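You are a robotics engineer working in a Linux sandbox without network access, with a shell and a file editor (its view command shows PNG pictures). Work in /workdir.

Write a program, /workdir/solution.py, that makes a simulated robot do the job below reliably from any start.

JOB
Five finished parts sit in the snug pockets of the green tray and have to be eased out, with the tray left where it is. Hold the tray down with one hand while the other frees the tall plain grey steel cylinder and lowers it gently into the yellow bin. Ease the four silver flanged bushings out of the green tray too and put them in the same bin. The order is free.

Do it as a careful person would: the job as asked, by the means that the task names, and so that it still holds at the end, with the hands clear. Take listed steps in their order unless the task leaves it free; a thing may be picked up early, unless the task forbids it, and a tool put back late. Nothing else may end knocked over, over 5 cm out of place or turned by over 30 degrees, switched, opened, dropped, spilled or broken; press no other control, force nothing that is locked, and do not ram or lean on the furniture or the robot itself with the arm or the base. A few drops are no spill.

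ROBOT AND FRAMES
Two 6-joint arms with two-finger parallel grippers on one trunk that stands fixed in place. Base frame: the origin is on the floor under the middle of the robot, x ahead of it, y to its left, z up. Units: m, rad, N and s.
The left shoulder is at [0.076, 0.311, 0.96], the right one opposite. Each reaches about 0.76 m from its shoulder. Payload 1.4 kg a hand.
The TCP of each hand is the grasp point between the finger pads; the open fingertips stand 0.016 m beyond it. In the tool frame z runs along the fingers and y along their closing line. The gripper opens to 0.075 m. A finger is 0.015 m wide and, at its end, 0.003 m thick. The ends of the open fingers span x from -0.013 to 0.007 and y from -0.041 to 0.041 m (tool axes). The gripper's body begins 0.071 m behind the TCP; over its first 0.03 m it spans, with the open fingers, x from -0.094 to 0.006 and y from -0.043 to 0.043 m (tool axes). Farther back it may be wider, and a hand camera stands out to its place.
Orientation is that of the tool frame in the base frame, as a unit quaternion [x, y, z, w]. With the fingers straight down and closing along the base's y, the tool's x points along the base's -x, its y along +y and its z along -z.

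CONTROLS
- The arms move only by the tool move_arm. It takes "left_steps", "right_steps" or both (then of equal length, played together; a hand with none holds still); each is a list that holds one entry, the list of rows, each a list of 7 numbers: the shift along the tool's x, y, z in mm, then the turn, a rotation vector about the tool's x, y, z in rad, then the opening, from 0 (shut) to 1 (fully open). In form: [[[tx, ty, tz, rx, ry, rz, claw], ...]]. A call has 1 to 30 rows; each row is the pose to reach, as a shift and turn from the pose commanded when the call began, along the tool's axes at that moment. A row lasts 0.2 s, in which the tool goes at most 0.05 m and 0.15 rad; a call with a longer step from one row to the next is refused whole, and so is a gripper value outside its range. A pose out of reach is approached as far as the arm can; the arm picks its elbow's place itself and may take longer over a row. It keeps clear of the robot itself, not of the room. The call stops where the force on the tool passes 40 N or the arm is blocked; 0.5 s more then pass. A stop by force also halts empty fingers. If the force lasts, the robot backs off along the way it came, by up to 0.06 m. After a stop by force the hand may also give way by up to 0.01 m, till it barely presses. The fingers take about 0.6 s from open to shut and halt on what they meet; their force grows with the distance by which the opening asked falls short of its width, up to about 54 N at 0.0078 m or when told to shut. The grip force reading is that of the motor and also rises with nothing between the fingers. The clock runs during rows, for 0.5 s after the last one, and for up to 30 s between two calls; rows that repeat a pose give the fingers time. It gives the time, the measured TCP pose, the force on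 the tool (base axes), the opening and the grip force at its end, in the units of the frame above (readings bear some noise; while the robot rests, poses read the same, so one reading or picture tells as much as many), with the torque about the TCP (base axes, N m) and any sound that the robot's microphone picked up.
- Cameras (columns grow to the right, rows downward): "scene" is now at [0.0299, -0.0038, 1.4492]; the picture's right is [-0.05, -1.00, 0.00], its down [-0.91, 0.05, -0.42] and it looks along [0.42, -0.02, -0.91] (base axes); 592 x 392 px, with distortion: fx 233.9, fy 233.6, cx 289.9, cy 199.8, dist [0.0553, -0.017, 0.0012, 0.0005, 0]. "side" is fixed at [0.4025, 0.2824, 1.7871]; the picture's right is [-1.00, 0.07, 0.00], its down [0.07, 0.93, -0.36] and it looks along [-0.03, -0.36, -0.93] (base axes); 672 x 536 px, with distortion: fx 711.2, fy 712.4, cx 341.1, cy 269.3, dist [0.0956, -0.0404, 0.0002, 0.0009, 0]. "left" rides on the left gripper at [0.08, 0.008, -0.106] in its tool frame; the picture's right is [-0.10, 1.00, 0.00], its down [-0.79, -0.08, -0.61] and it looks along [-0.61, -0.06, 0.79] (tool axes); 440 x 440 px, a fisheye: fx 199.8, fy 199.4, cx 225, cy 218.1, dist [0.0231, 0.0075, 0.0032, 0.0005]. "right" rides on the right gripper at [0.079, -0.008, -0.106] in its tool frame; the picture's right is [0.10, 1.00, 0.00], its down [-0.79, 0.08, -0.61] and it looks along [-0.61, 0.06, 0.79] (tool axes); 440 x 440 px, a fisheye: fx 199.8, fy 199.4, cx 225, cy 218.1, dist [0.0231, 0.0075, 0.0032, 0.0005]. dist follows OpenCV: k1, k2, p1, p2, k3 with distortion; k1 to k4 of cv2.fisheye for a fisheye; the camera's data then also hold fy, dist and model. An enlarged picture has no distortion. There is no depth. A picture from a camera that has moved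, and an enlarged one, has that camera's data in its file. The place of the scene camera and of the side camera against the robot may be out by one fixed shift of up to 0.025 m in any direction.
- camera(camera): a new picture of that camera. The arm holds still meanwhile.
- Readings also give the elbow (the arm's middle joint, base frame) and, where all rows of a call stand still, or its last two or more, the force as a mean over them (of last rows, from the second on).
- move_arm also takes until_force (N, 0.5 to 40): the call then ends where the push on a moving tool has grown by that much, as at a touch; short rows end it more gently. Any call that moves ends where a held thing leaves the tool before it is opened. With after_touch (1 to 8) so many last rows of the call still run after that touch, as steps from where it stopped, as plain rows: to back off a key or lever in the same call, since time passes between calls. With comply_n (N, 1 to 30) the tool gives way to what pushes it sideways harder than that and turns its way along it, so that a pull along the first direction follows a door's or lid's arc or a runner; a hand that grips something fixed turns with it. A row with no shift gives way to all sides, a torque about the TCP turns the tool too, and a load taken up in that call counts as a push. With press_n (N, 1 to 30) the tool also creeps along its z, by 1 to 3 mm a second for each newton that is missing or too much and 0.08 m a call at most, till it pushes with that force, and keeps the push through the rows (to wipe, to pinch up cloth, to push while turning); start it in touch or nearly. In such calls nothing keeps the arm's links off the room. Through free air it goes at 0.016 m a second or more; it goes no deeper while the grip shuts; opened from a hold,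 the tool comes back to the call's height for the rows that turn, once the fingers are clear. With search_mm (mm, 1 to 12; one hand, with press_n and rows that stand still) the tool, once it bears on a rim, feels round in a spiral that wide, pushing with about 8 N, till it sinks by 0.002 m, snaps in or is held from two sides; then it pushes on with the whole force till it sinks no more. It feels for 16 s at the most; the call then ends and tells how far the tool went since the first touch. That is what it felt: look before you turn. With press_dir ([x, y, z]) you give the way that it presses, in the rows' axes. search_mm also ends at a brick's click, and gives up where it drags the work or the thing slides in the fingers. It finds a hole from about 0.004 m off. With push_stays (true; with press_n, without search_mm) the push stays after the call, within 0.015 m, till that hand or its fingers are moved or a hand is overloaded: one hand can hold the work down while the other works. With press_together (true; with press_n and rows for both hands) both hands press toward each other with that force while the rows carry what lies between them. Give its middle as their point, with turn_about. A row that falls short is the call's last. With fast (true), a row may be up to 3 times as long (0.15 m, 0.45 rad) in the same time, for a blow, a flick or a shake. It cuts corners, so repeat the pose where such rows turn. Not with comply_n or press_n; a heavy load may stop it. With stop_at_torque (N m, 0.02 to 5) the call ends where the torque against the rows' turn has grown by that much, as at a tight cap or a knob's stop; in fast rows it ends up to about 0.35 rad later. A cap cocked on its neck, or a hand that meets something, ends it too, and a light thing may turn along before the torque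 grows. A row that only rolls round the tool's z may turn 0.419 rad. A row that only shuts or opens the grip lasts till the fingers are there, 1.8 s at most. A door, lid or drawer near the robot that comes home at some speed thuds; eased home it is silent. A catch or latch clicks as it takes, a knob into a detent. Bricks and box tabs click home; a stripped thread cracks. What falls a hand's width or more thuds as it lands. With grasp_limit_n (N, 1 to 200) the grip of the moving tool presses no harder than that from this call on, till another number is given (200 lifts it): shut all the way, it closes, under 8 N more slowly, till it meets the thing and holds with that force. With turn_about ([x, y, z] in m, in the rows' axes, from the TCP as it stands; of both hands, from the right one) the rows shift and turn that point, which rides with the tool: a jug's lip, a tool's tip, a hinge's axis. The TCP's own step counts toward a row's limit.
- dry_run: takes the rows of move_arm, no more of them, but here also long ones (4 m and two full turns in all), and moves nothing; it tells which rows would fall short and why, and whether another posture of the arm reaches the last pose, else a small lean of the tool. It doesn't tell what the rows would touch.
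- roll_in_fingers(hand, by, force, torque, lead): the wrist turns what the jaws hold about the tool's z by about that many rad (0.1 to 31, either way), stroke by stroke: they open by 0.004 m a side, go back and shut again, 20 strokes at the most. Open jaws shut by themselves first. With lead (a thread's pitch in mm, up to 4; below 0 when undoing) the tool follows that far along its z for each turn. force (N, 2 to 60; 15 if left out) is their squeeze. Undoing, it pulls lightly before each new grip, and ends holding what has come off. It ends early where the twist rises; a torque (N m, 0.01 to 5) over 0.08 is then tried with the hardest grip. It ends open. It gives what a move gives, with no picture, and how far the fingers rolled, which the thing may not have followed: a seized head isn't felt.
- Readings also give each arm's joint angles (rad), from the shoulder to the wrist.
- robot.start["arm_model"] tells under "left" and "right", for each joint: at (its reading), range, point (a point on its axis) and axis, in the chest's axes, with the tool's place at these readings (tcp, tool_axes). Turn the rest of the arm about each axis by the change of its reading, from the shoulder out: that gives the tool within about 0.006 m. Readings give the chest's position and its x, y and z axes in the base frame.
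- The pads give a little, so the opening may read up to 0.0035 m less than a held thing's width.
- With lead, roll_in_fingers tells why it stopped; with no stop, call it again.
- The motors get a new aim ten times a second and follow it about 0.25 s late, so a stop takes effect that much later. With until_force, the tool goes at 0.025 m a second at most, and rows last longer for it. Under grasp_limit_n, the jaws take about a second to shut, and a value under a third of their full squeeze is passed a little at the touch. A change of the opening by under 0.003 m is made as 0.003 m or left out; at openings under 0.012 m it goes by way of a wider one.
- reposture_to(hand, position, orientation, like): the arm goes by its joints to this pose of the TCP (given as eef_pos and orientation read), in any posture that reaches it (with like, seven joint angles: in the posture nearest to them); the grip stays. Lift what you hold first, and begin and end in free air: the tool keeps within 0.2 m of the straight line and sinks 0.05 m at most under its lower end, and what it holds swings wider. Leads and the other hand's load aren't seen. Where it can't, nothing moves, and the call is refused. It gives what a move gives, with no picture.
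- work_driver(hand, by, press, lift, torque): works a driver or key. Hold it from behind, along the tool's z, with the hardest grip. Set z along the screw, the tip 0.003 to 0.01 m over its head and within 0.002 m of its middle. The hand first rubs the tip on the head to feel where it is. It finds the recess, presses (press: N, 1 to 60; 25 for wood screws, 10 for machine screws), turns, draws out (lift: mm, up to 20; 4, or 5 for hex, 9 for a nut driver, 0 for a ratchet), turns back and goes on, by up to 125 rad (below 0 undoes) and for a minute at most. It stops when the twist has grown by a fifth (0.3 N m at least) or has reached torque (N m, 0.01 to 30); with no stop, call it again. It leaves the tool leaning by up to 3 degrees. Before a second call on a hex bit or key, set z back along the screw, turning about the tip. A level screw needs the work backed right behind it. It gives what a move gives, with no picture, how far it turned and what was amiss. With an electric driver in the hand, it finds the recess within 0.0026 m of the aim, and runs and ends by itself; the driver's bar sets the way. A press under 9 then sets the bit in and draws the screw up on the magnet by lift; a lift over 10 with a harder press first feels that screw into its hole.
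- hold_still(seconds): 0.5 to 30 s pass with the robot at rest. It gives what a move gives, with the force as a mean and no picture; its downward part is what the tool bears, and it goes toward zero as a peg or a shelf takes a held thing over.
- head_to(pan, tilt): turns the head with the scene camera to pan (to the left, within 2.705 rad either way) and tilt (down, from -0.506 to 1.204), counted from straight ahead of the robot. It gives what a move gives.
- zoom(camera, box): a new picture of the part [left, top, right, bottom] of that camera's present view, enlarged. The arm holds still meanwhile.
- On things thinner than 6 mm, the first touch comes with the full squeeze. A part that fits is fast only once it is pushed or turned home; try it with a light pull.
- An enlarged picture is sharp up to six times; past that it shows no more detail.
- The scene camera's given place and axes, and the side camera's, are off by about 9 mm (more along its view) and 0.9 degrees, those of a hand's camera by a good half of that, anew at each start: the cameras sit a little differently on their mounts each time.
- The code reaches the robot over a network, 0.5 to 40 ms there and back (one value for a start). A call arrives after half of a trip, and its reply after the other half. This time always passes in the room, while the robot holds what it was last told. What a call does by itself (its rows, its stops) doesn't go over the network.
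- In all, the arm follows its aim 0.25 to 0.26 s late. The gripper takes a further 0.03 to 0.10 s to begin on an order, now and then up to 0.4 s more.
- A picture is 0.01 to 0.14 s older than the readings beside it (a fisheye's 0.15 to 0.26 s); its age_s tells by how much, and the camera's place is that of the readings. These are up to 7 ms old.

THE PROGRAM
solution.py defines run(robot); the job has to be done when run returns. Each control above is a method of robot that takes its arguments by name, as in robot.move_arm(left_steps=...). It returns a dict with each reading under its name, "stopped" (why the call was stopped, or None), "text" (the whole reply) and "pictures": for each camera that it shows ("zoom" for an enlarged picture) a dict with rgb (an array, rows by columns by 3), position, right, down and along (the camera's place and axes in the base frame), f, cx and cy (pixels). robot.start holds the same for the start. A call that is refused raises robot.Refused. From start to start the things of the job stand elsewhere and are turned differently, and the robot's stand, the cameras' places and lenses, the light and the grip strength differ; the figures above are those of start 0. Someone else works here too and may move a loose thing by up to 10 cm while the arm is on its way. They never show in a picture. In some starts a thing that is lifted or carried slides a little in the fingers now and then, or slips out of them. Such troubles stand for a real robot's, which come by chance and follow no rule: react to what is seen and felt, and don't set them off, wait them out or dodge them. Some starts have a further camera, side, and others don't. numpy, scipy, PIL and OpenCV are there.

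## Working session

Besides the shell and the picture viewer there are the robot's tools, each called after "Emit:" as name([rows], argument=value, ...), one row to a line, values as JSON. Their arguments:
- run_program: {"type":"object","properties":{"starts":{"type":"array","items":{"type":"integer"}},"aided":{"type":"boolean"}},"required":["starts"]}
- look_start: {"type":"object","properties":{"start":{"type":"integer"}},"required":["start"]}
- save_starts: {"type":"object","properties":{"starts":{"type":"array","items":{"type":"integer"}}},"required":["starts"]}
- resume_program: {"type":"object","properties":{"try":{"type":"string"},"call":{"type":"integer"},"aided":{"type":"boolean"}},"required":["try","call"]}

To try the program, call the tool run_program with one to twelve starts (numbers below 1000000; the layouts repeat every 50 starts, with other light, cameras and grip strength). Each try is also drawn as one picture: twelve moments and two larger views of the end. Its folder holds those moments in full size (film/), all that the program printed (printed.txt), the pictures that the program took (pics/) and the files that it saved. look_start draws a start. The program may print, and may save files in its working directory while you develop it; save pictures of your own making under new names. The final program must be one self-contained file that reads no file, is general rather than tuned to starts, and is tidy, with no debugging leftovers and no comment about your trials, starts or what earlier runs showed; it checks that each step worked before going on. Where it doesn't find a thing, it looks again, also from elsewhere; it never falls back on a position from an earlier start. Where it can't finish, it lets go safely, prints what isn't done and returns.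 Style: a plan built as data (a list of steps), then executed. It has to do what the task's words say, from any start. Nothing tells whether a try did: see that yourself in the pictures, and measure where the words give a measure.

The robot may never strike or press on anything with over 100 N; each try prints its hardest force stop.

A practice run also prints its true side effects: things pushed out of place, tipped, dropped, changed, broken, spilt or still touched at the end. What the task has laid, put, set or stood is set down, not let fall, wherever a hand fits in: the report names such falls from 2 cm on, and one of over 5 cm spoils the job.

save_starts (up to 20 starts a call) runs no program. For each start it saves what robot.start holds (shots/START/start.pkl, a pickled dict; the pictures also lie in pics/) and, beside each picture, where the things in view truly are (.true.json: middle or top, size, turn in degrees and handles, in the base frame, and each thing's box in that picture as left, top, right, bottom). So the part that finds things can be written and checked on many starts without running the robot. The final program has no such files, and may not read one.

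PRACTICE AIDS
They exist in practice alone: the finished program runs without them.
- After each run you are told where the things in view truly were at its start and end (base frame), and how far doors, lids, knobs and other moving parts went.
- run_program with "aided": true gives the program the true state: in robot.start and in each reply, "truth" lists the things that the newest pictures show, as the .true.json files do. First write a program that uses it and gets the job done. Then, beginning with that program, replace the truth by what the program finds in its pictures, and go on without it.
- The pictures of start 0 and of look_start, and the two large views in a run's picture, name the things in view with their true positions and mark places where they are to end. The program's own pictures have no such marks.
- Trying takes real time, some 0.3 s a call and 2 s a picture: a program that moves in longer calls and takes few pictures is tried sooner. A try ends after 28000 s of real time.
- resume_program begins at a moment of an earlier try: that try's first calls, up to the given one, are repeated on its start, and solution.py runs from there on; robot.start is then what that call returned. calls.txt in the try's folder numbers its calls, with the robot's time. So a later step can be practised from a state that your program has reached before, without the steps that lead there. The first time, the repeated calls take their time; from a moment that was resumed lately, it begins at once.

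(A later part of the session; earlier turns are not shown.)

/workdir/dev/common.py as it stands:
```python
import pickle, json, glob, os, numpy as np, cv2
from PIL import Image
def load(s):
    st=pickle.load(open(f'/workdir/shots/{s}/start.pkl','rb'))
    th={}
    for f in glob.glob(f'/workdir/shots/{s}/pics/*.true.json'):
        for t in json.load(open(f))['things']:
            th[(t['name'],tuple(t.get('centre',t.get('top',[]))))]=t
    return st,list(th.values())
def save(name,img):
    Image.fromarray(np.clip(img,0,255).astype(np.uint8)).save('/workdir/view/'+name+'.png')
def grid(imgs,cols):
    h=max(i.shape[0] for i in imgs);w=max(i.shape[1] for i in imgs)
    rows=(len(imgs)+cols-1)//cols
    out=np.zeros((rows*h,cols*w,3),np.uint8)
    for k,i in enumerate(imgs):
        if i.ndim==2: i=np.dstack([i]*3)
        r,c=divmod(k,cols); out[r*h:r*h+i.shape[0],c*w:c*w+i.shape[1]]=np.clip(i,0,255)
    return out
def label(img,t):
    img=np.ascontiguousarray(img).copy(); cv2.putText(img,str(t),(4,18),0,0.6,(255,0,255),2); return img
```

View /workdir/view/a.png

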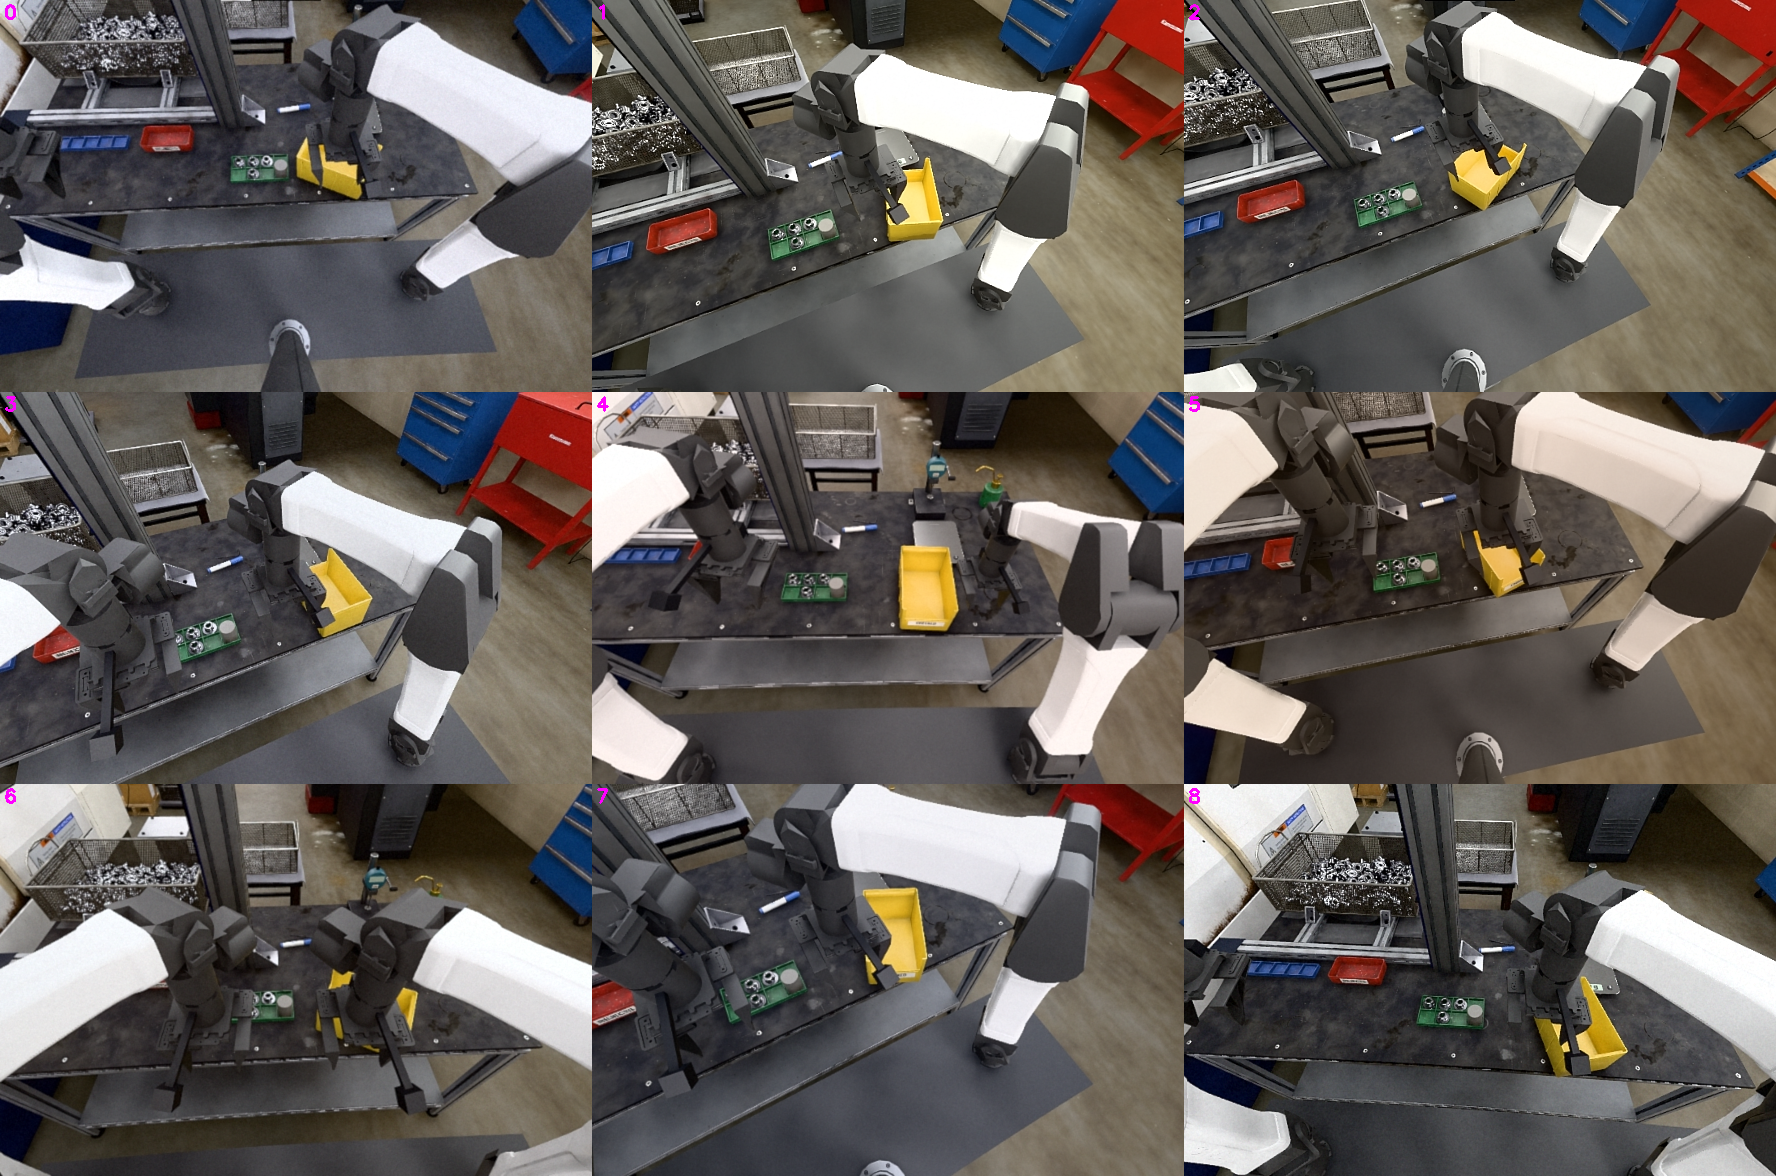

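View /workdir/view/b.png

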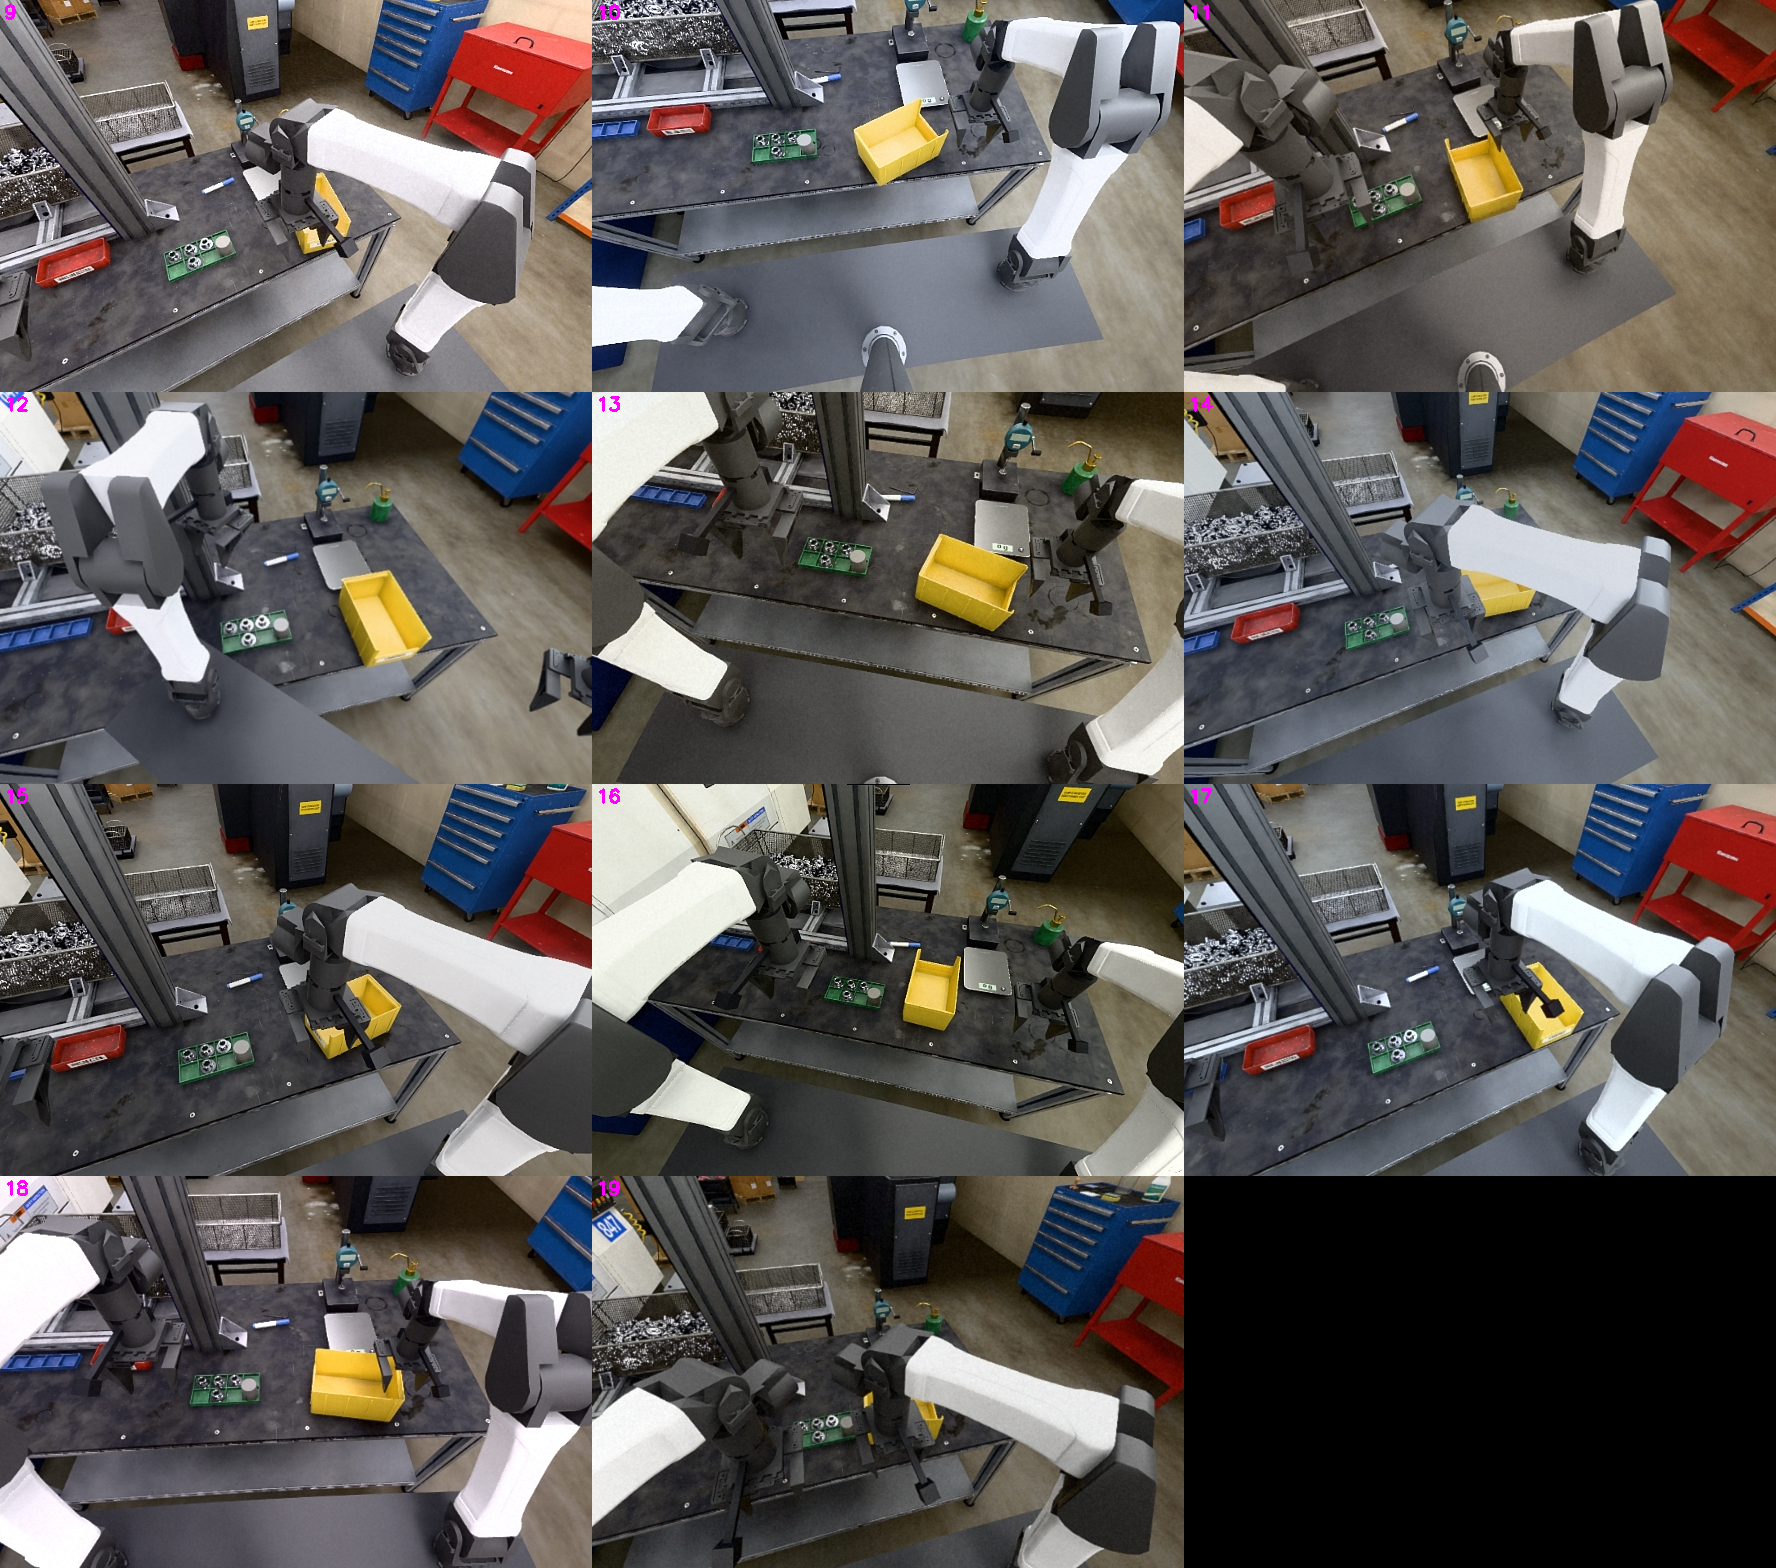

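Emit:
save_starts(starts=[20,21,22,23,24,25,26,27,28,29,30,31,32,33,34,35,36,37,38,39])

```text
shots/20: start.pkl, pics/000_scene.true.json, pics/000_right.true.json, pics/000_left.true.json, pics/000_side.true.json
shots/21: start.pkl, pics/000_scene.true.json, pics/000_right.true.json, pics/000_left.true.json, pics/000_side.true.json
shots/22: start.pkl, pics/000_scene.true.json, pics/000_right.true.json, pics/000_left.true.json, pics/000_side.true.json
shots/23: start.pkl, pics/000_scene.true.json, pics/000_right.true.json, pics/000_left.true.json, pics/000_side.true.json
shots/24: start.pkl, pics/000_scene.true.json, pics/000_right.true.json, pics/000_left.true.json, pics/000_side.true.json
shots/25: start.pkl, pics/000_scene.true.json, pics/000_right.true.json, pics/000_left.true.json, pics/000_side.true.json
shots/26: start.pkl, pics/000_scene.true.json, pics/000_right.true.json, pics/000_left.true.json, pics/000_side.true.json
shots/27: start.pkl, pics/000_scene.true.json, pics/000_right.true.json, pics/000_left.true.json, pics/000_side.true.json
shots/28: start.pkl, pics/000_scene.true.json, pics/000_right.true.json, pics/000_left.true.json, pics/000_side.true.json
shots/29: start.pkl, pics/000_scene.true.json, pics/000_right.true.json, pics/000_left.true.json, pics/000_side.true.json
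shots/30: start.pkl, pics/000_scene.true.json, pics/000_right.true.json, pics/000_left.true.json, pics/000_side.true.json
shots/31: start.pkl, pics/000_scene.true.json, pics/000_right.true.json, pics/000_left.true.json, pics/000_side.true.json
shots/32: start.pkl, pics/000_scene.true.json, pics/000_right.true.json, pics/000_left.true.json, pics/000_side.true.json
shots/33: start.pkl, pics/000_scene.true.json, pics/000_right.true.json, pics/000_left.true.json, pics/000_side.true.json
shots/34: start.pkl, pics/000_scene.true.json, pics/000_right.true.json, pics/000_left.true.json, pics/000_side.true.json
shots/35: start.pkl, pics/000_scene.true.json, pics/000_right.true.json, pics/000_left.true.json, pics/000_side.true.json
shots/36: start.pkl, pics/000_scene.true.json, pics/000_right.true.json, pics/000_left.true.json, pics/000_side.true.json
shots/37: start.pkl, pics/000_scene.true.json, pics/000_right.true.json, pics/000_left.true.json, pics/000_side.true.json
shots/38: start.pkl, pics/000_scene.true.json, pics/000_right.true.json, pics/000_left.true.json, pics/000_side.true.json
shots/39: start.pkl, pics/000_scene.true.json, pics/000_right.true.json, pics/000_left.true.json, pics/000_side.true.json
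```

Emit:
save_starts(starts=[40,41,42,43,44,45,46,47,48,49,50,51,62,1012,1013])

```text
shots/40: start.pkl, pics/000_scene.true.json, pics/000_right.true.json, pics/000_left.true.json, pics/000_side.true.json
shots/41: start.pkl, pics/000_scene.true.json, pics/000_right.true.json, pics/000_left.true.json, pics/000_side.true.json
shots/42: start.pkl, pics/000_scene.true.json, pics/000_right.true.json, pics/000_left.true.json, pics/000_side.true.json
shots/43: start.pkl, pics/000_scene.true.json, pics/000_right.true.json, pics/000_left.true.json, pics/000_side.true.json
shots/44: start.pkl, pics/000_scene.true.json, pics/000_right.true.json, pics/000_left.true.json, pics/000_side.true.json
shots/45: start.pkl, pics/000_scene.true.json, pics/000_right.true.json, pics/000_left.true.json, pics/000_side.true.json
shots/46: start.pkl, pics/000_scene.true.json, pics/000_right.true.json, pics/000_left.true.json, pics/000_side.true.json
shots/47: start.pkl, pics/000_scene.true.json, pics/000_right.true.json, pics/000_left.true.json, pics/000_side.true.json
shots/48: start.pkl, pics/000_scene.true.json, pics/000_right.true.json, pics/000_left.true.json, pics/000_side.true.json
shots/49: start.pkl, pics/000_scene.true.json, pics/000_right.true.json, pics/000_left.true.json, pics/000_side.true.json
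shots/50: start.pkl, pics/000_scene.true.json, pics/000_right.true.json, pics/000_left.true.json, pics/000_side.true.json
shots/51: start.pkl, pics/000_scene.true.json, pics/000_right.true.json, pics/000_left.true.json, pics/000_side.true.json
shots/62: start.pkl, pics/000_scene.true.json, pics/000_right.true.json, pics/000_left.true.json, pics/000_side.true.json
shots/1012: start.pkl, pics/000_scene.true.json, pics/000_right.true.json, pics/000_left.true.json, pics/000_side.true.json
shots/1013: start.pkl, pics/000_scene.true.json, pics/000_right.true.json, pics/000_left.true.json, pics/000_side.true.json
```

```bash
cd /workdir/dev; cat > lst.py <<'E'
import sys
from common import *
for s in list(range(20,52))+[62,1012]:
    st,th=load(s)
    tr=[t for t in th if t['name']=='pocket tray'][0]; b=[t for t in th if t['name']=='parts bin'][0]
    a=np.radians(tr['yaw']);R=np.array([[np.cos(a),np.sin(a)],[-np.sin(a),np.cos(a)]])
    loc=lambda t:tuple(int(x) for x in np.round(R@(np.array(t['centre'][:2])-tr['centre'][:2])/0.0252))
    pat=(sorted(loc(t) for t in th if 'bushing' in t['name']),[loc(t) for t in th if 'blank' in t['name']])
    print(s,'tray',tr['centre'],tr['yaw'],'bin',b['centre'][:2],b['yaw'],np.round(R@(np.array(b['centre'][:2])-tr['centre'][:2]),2),np.round(st['left_eef_pos'],2),np.round(st['right_eef_pos'],2), '' if pat==([(-3, 1), (-1, -1), (-1, 1), (1, 1)], [(3, -1)]) else pat, '' if abs(st['left_orientation'][1])>0.99 and abs(st['right_orientation'][1])>0.99 else (st['left_orientation'],st['right_orientation']))
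E
python3 lst.py
```

```text
20 tray [0.486, 0.08, 0.723] -90.0 bin [0.453, -0.302] -31.0 [ 0.38 -0.03] [0.31 0.3  1.03] [ 0.25 -0.11  1.03]  
21 tray [0.52, 0.142, 0.723] -90.0 bin [0.494, -0.094] -69.0 [ 0.24 -0.03] [0.28 0.18 1.03] [ 0.4  -0.3   0.88]  
22 tray [0.57, 0.119, 0.723] -90.0 bin [0.467, -0.292] 6.0 [ 0.41 -0.1 ] [0.25 0.12 1.03] [ 0.4  -0.3   0.88]  
23 tray [0.52, 0.206, 0.723] -90.0 bin [0.477, -0.003] -97.0 [ 0.21 -0.04] [0.33 0.31 1.03] [ 0.4  -0.3   0.88]  
24 tray [0.47, 0.011, 0.723] -90.0 bin [0.414, -0.368] 140.0 [ 0.38 -0.06] [0.31 0.3  1.03] [ 0.31 -0.24  1.03]  
25 tray [0.42, 0.08, 0.723] -90.0 bin [0.416, -0.205] 172.0 [ 0.28 -0.  ] [0.25 0.12 1.03] [ 0.25 -0.1   1.03]  
26 tray [0.52, 0.117, 0.723] -90.0 bin [0.446, -0.15] 21.0 [ 0.27 -0.07] [0.28 0.19 1.03] [ 0.4  -0.3   0.88]  
27 tray [0.57, 0.184, 0.723] -90.0 bin [0.488, -0.208] 13.0 [ 0.39 -0.08] [0.29 0.17 1.03] [ 0.4  -0.3   0.88]  
28 tray [0.436, 0.08, 0.723] -90.0 bin [0.403, -0.246] -41.0 [ 0.33 -0.03] [0.25 0.11 1.03] [ 0.25 -0.1   1.03]  
29 tray [0.411, 0.13, 0.723] -90.0 bin [0.406, -0.124] 99.0 [ 0.25 -0.  ] [0.32 0.22 1.03] [ 0.4  -0.3   0.88]  
30 tray [0.52, 0.181, 0.723] -90.0 bin [0.46, -0.164] -101.0 [ 0.34 -0.06] [0.32 0.24 1.03] [ 0.39 -0.3   0.88]  
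31 tray [0.443, 0.08, 0.723] -90.0 bin [0.471, -0.274] -31.0 [0.35 0.03] [0.25 0.11 1.03] [ 0.25 -0.11  1.03]  
32 tray [0.476, 0.03, 0.723] -90.0 bin [0.457, -0.364] 15.0 [ 0.39 -0.02] [0.31 0.3  1.03] [ 0.29 -0.17  1.03]  
33 tray [0.52, 0.079, 0.723] -90.0 bin [0.438, -0.132] -97.0 [ 0.21 -0.08] [0.25 0.12 1.03] [ 0.25 -0.1   1.03]  
34 tray [0.252, 0.413, 0.723] -45.0 bin [0.487, 0.066] -158.0 [ 0.41 -0.08] [0.25 0.38 1.03] [ 0.4  -0.3   0.88]  
35 tray [0.52, 0.023, 0.723] -90.0 bin [0.446, -0.366] -103.0 [ 0.39 -0.07] [0.31 0.3  1.03] [ 0.28 -0.19  1.03]  
36 tray [0.46, 0.03, 0.723] -90.0 bin [0.454, -0.307] 171.0 [ 0.34 -0.01] [0.31 0.3  1.03] [ 0.28 -0.18  1.03]  
37 tray [0.52, 0.024, 0.723] -90.0 bin [0.45, -0.417] 24.0 [ 0.44 -0.07] [0.31 0.3  1.03] [ 0.29 -0.17  1.03]  
38 tray [0.57, 0.171, 0.723] -90.0 bin [0.485, -0.263] -167.0 [ 0.43 -0.08] [0.28 0.19 1.03] [ 0.26 -0.1   1.03]  
39 tray [0.47, 0.122, 0.723] -90.0 bin [0.387, -0.216] 176.0 [ 0.34 -0.08] [0.25 0.48 1.03] [ 0.4  -0.3   0.88]  
40 tray [0.47, 0.194, 0.723] -90.0 bin [0.398, -0.132] 175.0 [ 0.33 -0.07] [0.28 0.19 1.03] [ 0.4  -0.3   0.88]  
41 tray [0.52, 0.107, 0.723] -90.0 bin [0.442, -0.216] -19.0 [ 0.32 -0.08] [0.25 0.47 1.03] [ 0.4  -0.3   0.88]  
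42 tray [0.57, -0.023, 0.723] -90.0 bin [0.482, -0.378] 167.0 [ 0.36 -0.09] [0.31 0.3  1.03] [ 0.29 -0.16  1.03]  
43 tray [0.57, 0.076, 0.723] -90.0 bin [0.501, -0.289] -179.0 [ 0.36 -0.07] [0.26 0.46 1.03] [ 0.29 -0.15  1.03]  
44 tray [0.293, 0.372, 0.723] -45.0 bin [0.528, 0.049] 17.0 [ 0.39 -0.06] [0.25 0.31 1.03] [ 0.4  -0.3   0.88]  
45 tray [0.47, 0.169, 0.723] -90.0 bin [0.386, -0.245] -168.0 [ 0.41 -0.08] [0.33 0.24 1.03] [ 0.4  -0.3   0.88]  
46 tray [0.57, 0.053, 0.723] -90.0 bin [0.482, -0.289] -158.0 [ 0.34 -0.09] [0.31 0.3  1.03] [ 0.25 -0.1   1.03]  
47 tray [0.52, -0.01, 0.723] -90.0 bin [0.472, -0.324] -16.0 [ 0.31 -0.05] [0.31 0.3  1.03] [ 0.28 -0.18  1.03]  
48 tray [0.52, 0.123, 0.723] -90.0 bin [0.492, -0.312] -12.0 [ 0.44 -0.03] [0.29 0.16 1.03] [ 0.25 -0.11  1.03]  
49 tray [0.57, 0.13, 0.723] -90.0 bin [0.508, -0.296] -91.0 [ 0.43 -0.06] [0.3  0.15 1.03] [ 0.25 -0.11  1.03]  
50 tray [0.485, 0.08, 0.723] -90.0 bin [0.461, -0.185] -27.0 [ 0.26 -0.02] [0.29 0.16 1.03] [ 0.26 -0.09  1.03]  
51 tray [0.427, 0.08, 0.723] -90.0 bin [0.396, -0.267] 73.0 [ 0.35 -0.03] [0.31 0.3  1.03] [ 0.26 -0.09  1.03]  
62 tray [0.302, 0.363, 0.723] -45.0 bin [0.506, 0.064] -45.0 [ 0.36 -0.07] [0.26 0.37 1.03] [ 0.4  -0.3   0.88]  
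1012 tray [0.302, 0.363, 0.723] -45.0 bin [0.506, 0.064] -45.0 [ 0.36 -0.07] [0.25 0.38 1.03] [ 0.4  -0.3   0.88]  
```

```bash
cd /workdir; cat > dev/base.py <<'E'
import numpy as np, cv2, pickle, time
from scipy.spatial.transform import Rotation as Rot
DOWN = np.diag([-1.0, 1.0, -1.0])
def rz(a): return Rot.from_rotvec([0,0,a]).as_matrix()
def ry(a): return Rot.from_rotvec([0,a,0]).as_matrix()
def rx(a): return Rot.from_rotvec([a,0,0]).as_matrix()
class X:
    def __init__(s,robot):
        s.robot=robot; s.r=dict(robot.start); s.log=[]
        s.claw={h:min(1.0,s.r[h+'_finger_gap']/0.075) for h in('left','right')}
    def pose(s,h): return np.array(s.r[h+'_eef_pos']),Rot.from_quat(s.r[h+'_orientation']).as_matrix()
    def call(s,name,tag='',**k):
        r=getattr(s.robot,name)(**k); s.r.update(r); s.log.append((name,tag,k,r)); return r
    def rows(s,h,p,R,claw,step=0.04,n=None):
        p0,R0=s.pose(h)
        d=R0.T@(np.array(p)-p0) if p is not None else np.zeros(3)
        w=Rot.from_matrix(R0.T@R).as_rotvec() if R is not None else np.zeros(3)
        n=n or int(min(30,max(1,np.ceil(np.linalg.norm(d)/step),np.ceil(np.linalg.norm(w)/0.13))))
        if claw is not None: s.claw[h]=claw
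        return [[*(d*1000*i/n),*(w*i/n),s.claw[h]] for i in range(1,n+1)]
    def move(s,h,p=None,R=None,claw=None,step=0.04,n=None,**k):
        rows=[[float(v) for v in r] for r in s.rows(h,p,R,claw,step,n)]
        r=s.call('move_arm',**{h+'_steps':[rows]},**k); s.show(h,p,R); return r
    def by(s,h,d,**k): return s.move(h,s.pose(h)[0]+np.array(d),**k)
    def show(s,h,p=None,R=None):
        p1,R1=s.pose(h); r=s.r
        print(len(s.log),h,'t',r['t'],'p',p1,'err',None if p is None else np.round((p1-p)*1000,1),None if R is None else np.round(np.degrees(Rot.from_matrix(R1@R.T).as_rotvec()),1),'F',r[h+'_contact_force'],'M',r[h+'_moment'],'gap',r[h+'_finger_gap'],r[h+'_grasp_force'],'stop',r['stopped'])
    def dump(s): pickle.dump((s.robot.start,s.log),open('log.pkl','wb'))
E
cat dev/base.py - > solution.py <<'E'
def run(robot):
    x=X(robot)
    print([a for a in dir(robot) if not a.startswith('_')])
    r=x.move('right',[0.40,-0.08,0.95],DOWN)
    print(r['text'],list(r),list(r['pictures']))
    r=x.call('zoom',camera='side',box=[200,320,360,500]); print(r['text'],list(r),{k:(v if k!='rgb' else v.shape) for k,v in r['pictures']['zoom'].items()})
    r=x.call('zoom',camera='scene',box=[210,130,310,200])
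    x.move('right',[0.44,0.05,0.90],DOWN)
    x.move('right',[0.46,0.105,0.82],DOWN)
    r=x.call('camera',camera='right'); print(r['text'],list(r))
    r=x.call('zoom',camera='right',box=[140,130,320,310]); print(r['text'],{k:(v if k!='rgb' else v.shape) for k,v in r['pictures']['zoom'].items()})
    x.move('left',[0.42,0.33,0.80],rx(-0.9)@rz(-np.pi/2)@DOWN@np.eye(3))
    x.call('camera',camera='left')
    x.call('camera',camera='side')
    x.call('camera',camera='scene')
    x.move('right',claw=0,n=3)
    x.call('camera',camera='right')
    x.call('camera',camera='left')
    x.call('camera',camera='side')
    r=x.call('dry_run',right_steps=[[[0,0,-100,0,0,0,1],[-500,0,-100,0,0,0,1]]]); print(r)
    x.dump()
E
```

```text
(no output)
```

Emit:
run_program(starts=[0], aided=true)

```text
start 0: the program ran to its end; ended at 9 s after 16 calls; force stops 0; side effects: none; picture: runs/004_start0/film.png
truly, at the start (base frame, m): pocket tray middle [0.485, 0.08, 0.723], turned -90.0 degrees; steel blank middle [0.46, 0.004, 0.749], turned -90.0 degrees; parts bin middle [0.461, -0.185, 0.777], turned -27.0 degrees; flanged bushing middle [0.46, 0.105, 0.732], turned -90.0 degrees; flanged bushing middle [0.51, 0.105, 0.732], turned -90.0 degrees; flanged bushing middle [0.51, 0.055, 0.732], turned -90.0 degrees; flanged bushing middle [0.51, 0.156, 0.732], turned -90.0 degrees
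truly, at the end (base frame, m): pocket tray middle [0.485, 0.08, 0.723], turned -90.0 degrees; steel blank middle [0.46, 0.004, 0.749], turned -90.0 degrees; parts bin middle [0.461, -0.185, 0.777], turned -27.0 degrees; flanged bushing middle [0.46, 0.105, 0.732], turned -90.0 degrees; flanged bushing middle [0.51, 0.105, 0.732], turned -90.0 degrees; flanged bushing middle [0.51, 0.055, 0.732], turned -90.0 degrees; flanged bushing middle [0.51, 0.156, 0.732], turned -90.0 degrees; reject tray middle [0.622, 0.42, 0.735], turned -90.0 degrees; marker pen middle [0.765, -0.06, 0.724], turned -82.0 degrees; pocket tray middle [0.622, 0.7, 0.723], turned -90.0 degrees; hex key middle [0.825, -0.08, 0.717], turned -102.0 degrees; bench scale tare button middle [0.639, -0.365, 0.734], slid to -0.0 (shut 0.0, open 0.002)
truly, parts that move: bench scale tare button slides from 0 (shut) to 2 (open) mm: -0 at the start, -0 to -0 on the way, -0 at the end
ft t 6.8 p [0.4173 0.3337 0.8057] err [-2.7  3.7  5.7] [1.4 0.6 2.1] F [-4.6, -2.2, 2.0] M [0.05, 0.02, -0.01] gap 0.075 0.2 stop None
12 right t 8.4 p [ 0.4299 -0.0121  0.9171] err None None F [-8.1, -5.8, -2.6] M [0.26, -0.44, 0.0] gap 0.0 41.7 stop None
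{'stopped': None, 'text': 'right hand would fall short: row 1, 2 (row 1: joint 4 at its end (1 is at the shoulder); short by 0.097 m and 0.0 rad; no clear posture reaches the last pose from here)', 'right hand would fall short': 'row 1, 2 (row 1: joint 4 at its end (1 is at the shoulder); short by 0.097 m and 0.0 rad; no clear posture reaches the last pose from here)', 'truth': [{'name': 'pocket tray', 'centre': [0.485, 0.08, 0.723], 'size': [0.205, 0.104, 0.016], 'yaw': -90.0, 'tilt': 0, 'foot_top_z': [0.715, 0.731]}, {'name': 'steel blank', 'centre': [0.46, 0.004, 0.749], 'size': [0.045, 0.045, 0.06], 'yaw': -90.0, 'tilt': 0, 'foot_top_z': [0.719, 0.779]}, {'name': 'parts bin', 'centre': [0.461, -0.185, 0.777], 'size': [0.15, 0.235, 0.125], 'yaw': -27.0, 'tilt': 0, 'foot_top_z': [0.715, 0.84], 'handles': [[0.409, -0.287, 0.78]]}, {'name': 'flanged bushing', 'centre': [0.46, 0.105, 0.732], 'size': [0.044, 0.044, 0.026], 'yaw': -90.0, 'tilt': 0, 'foot_top_z': [0.719, 0.745]}, {'name': 'flanged bushing', 'centre': [0.51, 0.105, 0.732], 'size': [0.044, 0.044, 0.026], 'yaw': -90.0, 'tilt': 0, 'foot_top_z': [0.719, 0.745]}, {'name': 'flanged bushing', 'centre': [0.51, 0.055, 0.732], 'size': [0.044, 0.044, 0.026], 'yaw': -90.0, 'tilt': 0, 'foot_top_z': [0.719, 0.745]}, {'name': 'flanged bushing', 'centre': [0.51, 0.156, 0.732], 'size': [0.044, 0.044, 0.026], 'yaw': -90.0, 'tilt': 0, 'foot_top_z': [0.719, 0.745]}, {'name': 'reject tray', 'centre': [0.622, 0.42, 0.735], 'size': [0.17, 0.09, 0.04], 'yaw': -90.0, 'tilt': 0, 'foot_top_z': [0.715, 0.755]}, {'name': 'marker pen', 'centre': [0.765, -0.06, 0.724], 'size': [0.135, 0.02, 0.018], 'yaw': -82.0, 'tilt': 0, 'foot_top_z': [0.715, 0.733]}, {'name': 'pocket tray', 'centre': [0.622, 0.7, 0.723], 'size': [0.256, 0.054, 0.016], 'yaw':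 -90.0, 'tilt': 0, 'foot_top_z': [0.715, 0.731]}, {'name': 'hex key', 'centre': [0.825, -0.08, 0.717], 'size': [0.095, 0.036, 0.005], 'yaw': -102.0, 'tilt': 0, 'foot_top_z': [0.715, 0.72], 'handles': [[0.812, -0.068, 0.717]]}, {'name': 'bench scale tare button', 'centre': [0.639, -0.365, 0.734], 'handles': [[0.639, -0.365, 0.736]], 'moves': 'slides', 'axis': [0.0, 0.0, -1.0], 'now': -0.0, 'shut_open': [0.0, 0.002]}], 'pictures': {}}
```

```bash
cd /workdir; ls -R runs/004_start0; cut -c1-600 runs/004_start0/printed.txt | grep -v "^left_\|^right_\|^chest"; cat runs/004_start0/calls.txt | cut -c1-200
```

```text
runs/004_start0:
calls.txt
film
film.png
log.pkl
pics
printed.txt
solution.py

runs/004_start0/film:
00_0s.png
01_0s.png
02_7s.png
03_7s.png
04_7s.png
05_7s.png
06_7s.png
07_7s.png
08_7s.png
09_7s.png
10_9s.png
11_9s.png

runs/004_start0/pics:
000_left.json
000_left.png
000_right.json
000_right.png
000_scene.json
000_scene.png
000_side.json
000_side.png
002_zoom.json
002_zoom.png
003_zoom.json
003_zoom.png
006_right.json
006_right.png
007_zoom.json
007_zoom.png
010_left.json
010_left.png
011_side.json
011_side.png
012_scene.json
012_scene.png
014_right.json
014_right.png
015_left.json
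015_left.png
016_side.json
016_side.png
['Refused', 'start']
1 right t 1.6 p [ 0.3996 -0.0791  0.952 ] err [-0.4  0.9  2. ] [ 0.1 -0.7  0. ] F [-7.8, -5.3, -3.4] M [0.05, -0.06, -0.03] gap 0.075 0.0 stop None
t: 1.6
right joints allow a turn about the tool's z of: [1.571, -2.618]
head pan, tilt: [-0.051, 1.141] ['stopped', 'text', 't', 'left_eef_pos', 'left_orientation', 'left_contact_force', 'left_moment', 'left_finger_gap', 'left_grasp_force', 'left_joint angles', 'left_elbow', 'right_eef_pos', 'right_orientation', 'right_contact_force', 'right_moment', 'right_finger_gap', 'right_grasp_force', 'right_joint angles', 'right_elbow', "right joints allow a turn about the tool's z of", 'chest position', 'chest axes', 'head pan, tilt', 'truth', 'pictures'] []
3.03 times; it has an f, cx and cy of its own ['stopped', 'text', '3.03 times; it has an f, cx and cy of its own', 'truth', 'pictures'] {'position': array([0.4025, 0.2824, 1.7871]), 'right': array([-0.9973,  0.0728,  0.    ]), 'down': array([ 0.0679,  0.9307, -0.3595]), 'along': array([-0.0262, -0.3585, -0.9332]), 'f': 2151.5, 'cx': 520.0, 'cy': -152.6, 'age_s': 0.087, 'rgb': (538, 672, 3)}
4 right t 2.6 p [ 0.4227 -0.0335  0.9336] err [-17.3 -83.5  33.6] [ 1.5 -2.7  0.1] F [-11.8, -8.4, -5.2] M [0.18, -0.3, 0.07] gap 0.075 0.0 stop None
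5 right t 3.3 p [ 0.4263 -0.0151  0.9157] err [ -33.7 -120.1   95.7] [ 1.7 -2.9  0.2] F [-9.0, -5.2, -3.4] M [0.21, -0.34, 0.03] gap 0.075 0.0 stop None
taken ['stopped', 'text', 'taken', 'truth', 'pictures']
2.11 times; it has an f, cx and cy of its own {'position': array([ 0.3408, -0.0267,  1.0179]), 'right': array([-0.1036,  0.9943,  0.024 ]), 'down': array([0.7548, 0.0629, 0.6529]), 'along': array([ 0.6477,  0.0858, -0.7571]), 'f': 421.9, 'cx': 205.9, 'cy': 214.4, 'age_s': 0.247, 'rgb': (440, 440, 3)}
8 left t 6.8 p [0.4173 0.3337 0.8057] err [-2.7  3.7  5.7] [1.4 0.6 2.1] F [-4.6, -2.2, 2.0] M [0.05, 0.02, -0.01] gap 0.075 0.2 stop None
12 right t 8.4 p [ 0.4299 -0.0121  0.9171] err None None F [-8.1, -5.8, -2.6] M [0.26, -0.44, 0.0] gap 0.0 41.7 stop None
{'stopped': None, 'text': 'right hand would fall short: row 1, 2 (row 1: joint 4 at its end (1 is at the shoulder); short by 0.097 m and 0.0 rad; no clear posture reaches the last pose from here)', 'right hand would fall short': 'row 1, 2 (row 1: joint 4 at its end (1 is at the shoulder); short by 0.097 m and 0.0 rad; no clear posture reaches the last pose from here)', 'truth': [{'name': 'pocket tray', 'centre': [0.485, 0.08, 0.723], 'size': [0.205, 0.104, 0.016], 'yaw': -90.0, 'tilt': 0, 'foot_top_z': [0.715, 0.731]}, {'name': 'steel blank', 'centre': [0.46, 0.004, 0.749], 'size': [0.045, 0.0
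1 1.6 s move_arm
2 1.6 s zoom
3 1.6 s zoom
4 2.6 s move_arm
5 3.3 s move_arm
6 3.4 s camera
7 3.4 s zoom
8 6.8 s move_arm
9 6.8 s camera
10 6.8 s camera
11 6.9 s camera
12 8.4 s move_arm
13 8.5 s camera
14 8.5 s camera
15 8.6 s camera
16 8.6 s dry_run
```

View /workdir/runs/004_start0/film.png

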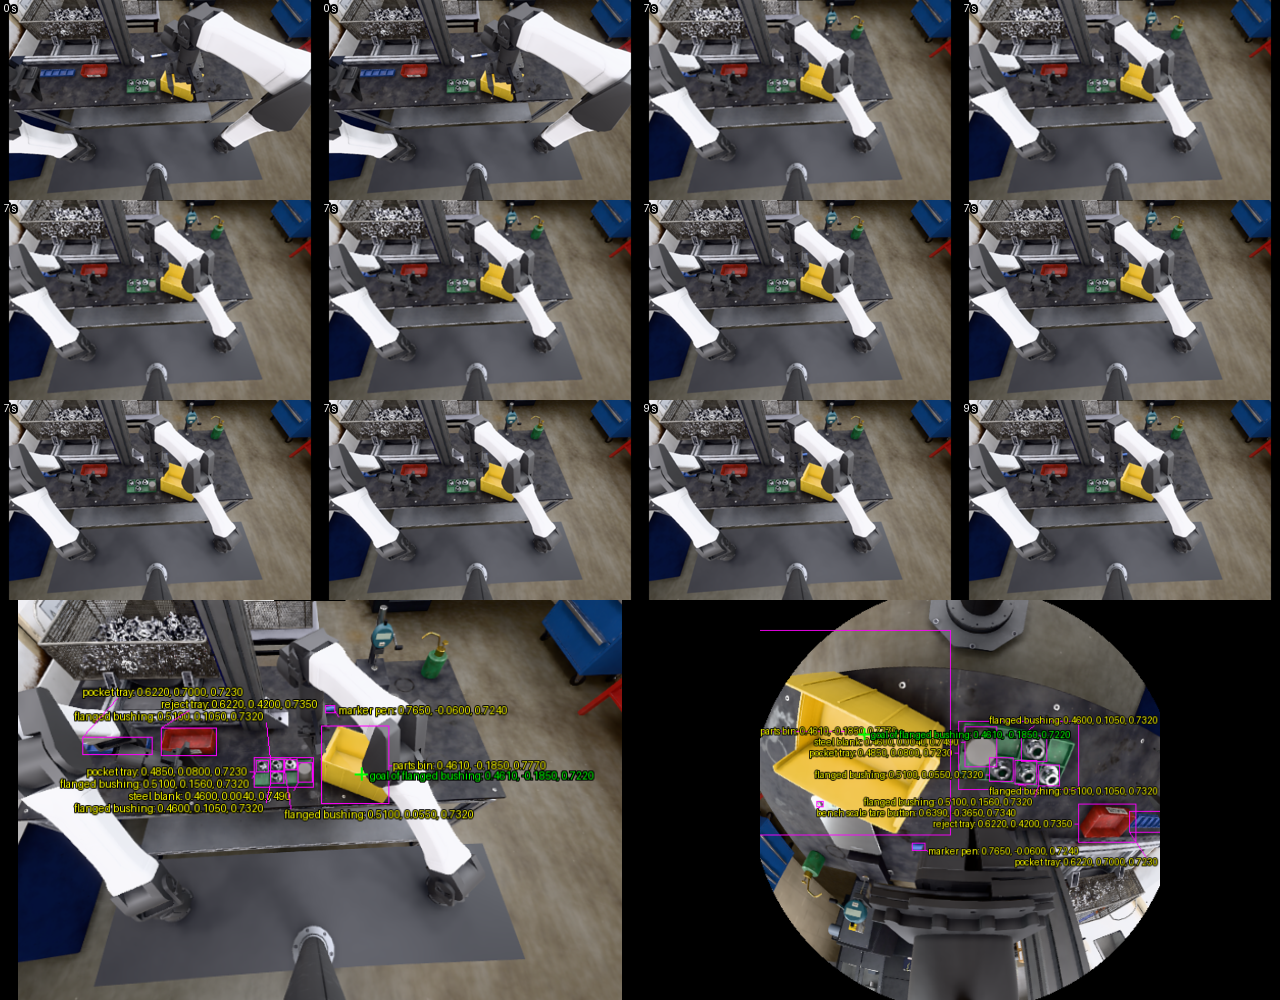

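```bash
cd /workdir/dev; python3 -c "
from common import *
st,log=pickle.load(open('../runs/004_start0/log.pkl','rb'))
for n,tag,k,r in log:
    if n=='move_arm':
        print(r['right_joint angles'],r['right_elbow'],r['left_joint angles'],[ (a,b) for a,b in r.items() if not a.startswith(('left_','right_','chest','truth','pict','text','head'))])
im=lambda n:np.array(Image.open('../runs/004_start0/pics/'+n+'.png').convert('RGB'))
save('a',grid([im(n) for n in ['002_zoom','003_zoom','011_side','006_right','014_right','010_left']],3))
"
```

```text
[0.525, 0.696, 0.0, 0.995, 1.438, 1.576, 0.525] [0.2239, -0.205, 1.1629] [-0.606, 0.087, 0.0, 1.534, 1.513, 1.581, -0.602] [('stopped', None), ('t', 1.6), ("right joints allow a turn about the tool's z of", [1.571, -2.618])]
[0.581, 0.894, 0.0, 0.716, 1.478, 1.576, 0.579] [0.249, -0.1759, 1.125] [-0.607, 0.087, 0.0, 1.534, 1.513, 1.581, -0.602] [('stopped', None), ('t', 2.6), ('right hand out of reach, approached as far as the arm can', 'row 2 (row 2: joint 4 at its end (1 is at the shoulder); short by 0.025 m and 0.0 rad)'), ("right joints allow a turn about the tool's z of", [1.396, 0.0])]
[0.609, 0.97, 0.0, 0.648, 1.466, 1.576, 0.604] [0.2551, -0.164, 1.1092] [-0.606, 0.087, 0.0, 1.534, 1.513, 1.581, -0.602] [('stopped', None), ('t', 3.3), ('right hand out of reach, approached as far as the arm can', 'row 1 (row 1: joint 4 at its end (1 is at the shoulder); short by 0.013 m and 0.017 rad)'), ("right joints allow a turn about the tool's z of", [1.396, 0.0])]
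[0.609, 0.97, 0.0, 0.644, 1.466, 1.576, 0.604] [0.2551, -0.164, 1.1092] [-0.358, 0.731, 0.0, 1.672, 1.107, 0.759, -2.047] [('stopped', None), ('t', 6.8), ('left hand out of reach, approached as far as the arm can', 'row 14 (row 14: joint 6 at its end (1 is at the shoulder); short by 0.005 m and 0.035 rad)'), ("left joints allow a turn about the tool's z of", [0.0, -4.189])]
[0.607, 0.977, 0.0, 0.625, 1.463, 1.571, 0.609] [0.2562, -0.164, 1.1069] [-0.358, 0.731, 0.0, 1.672, 1.107, 0.759, -2.047] [('stopped', None), ('t', 8.4), ("right joints allow a turn about the tool's z of", [1.396, 0.0])]
```

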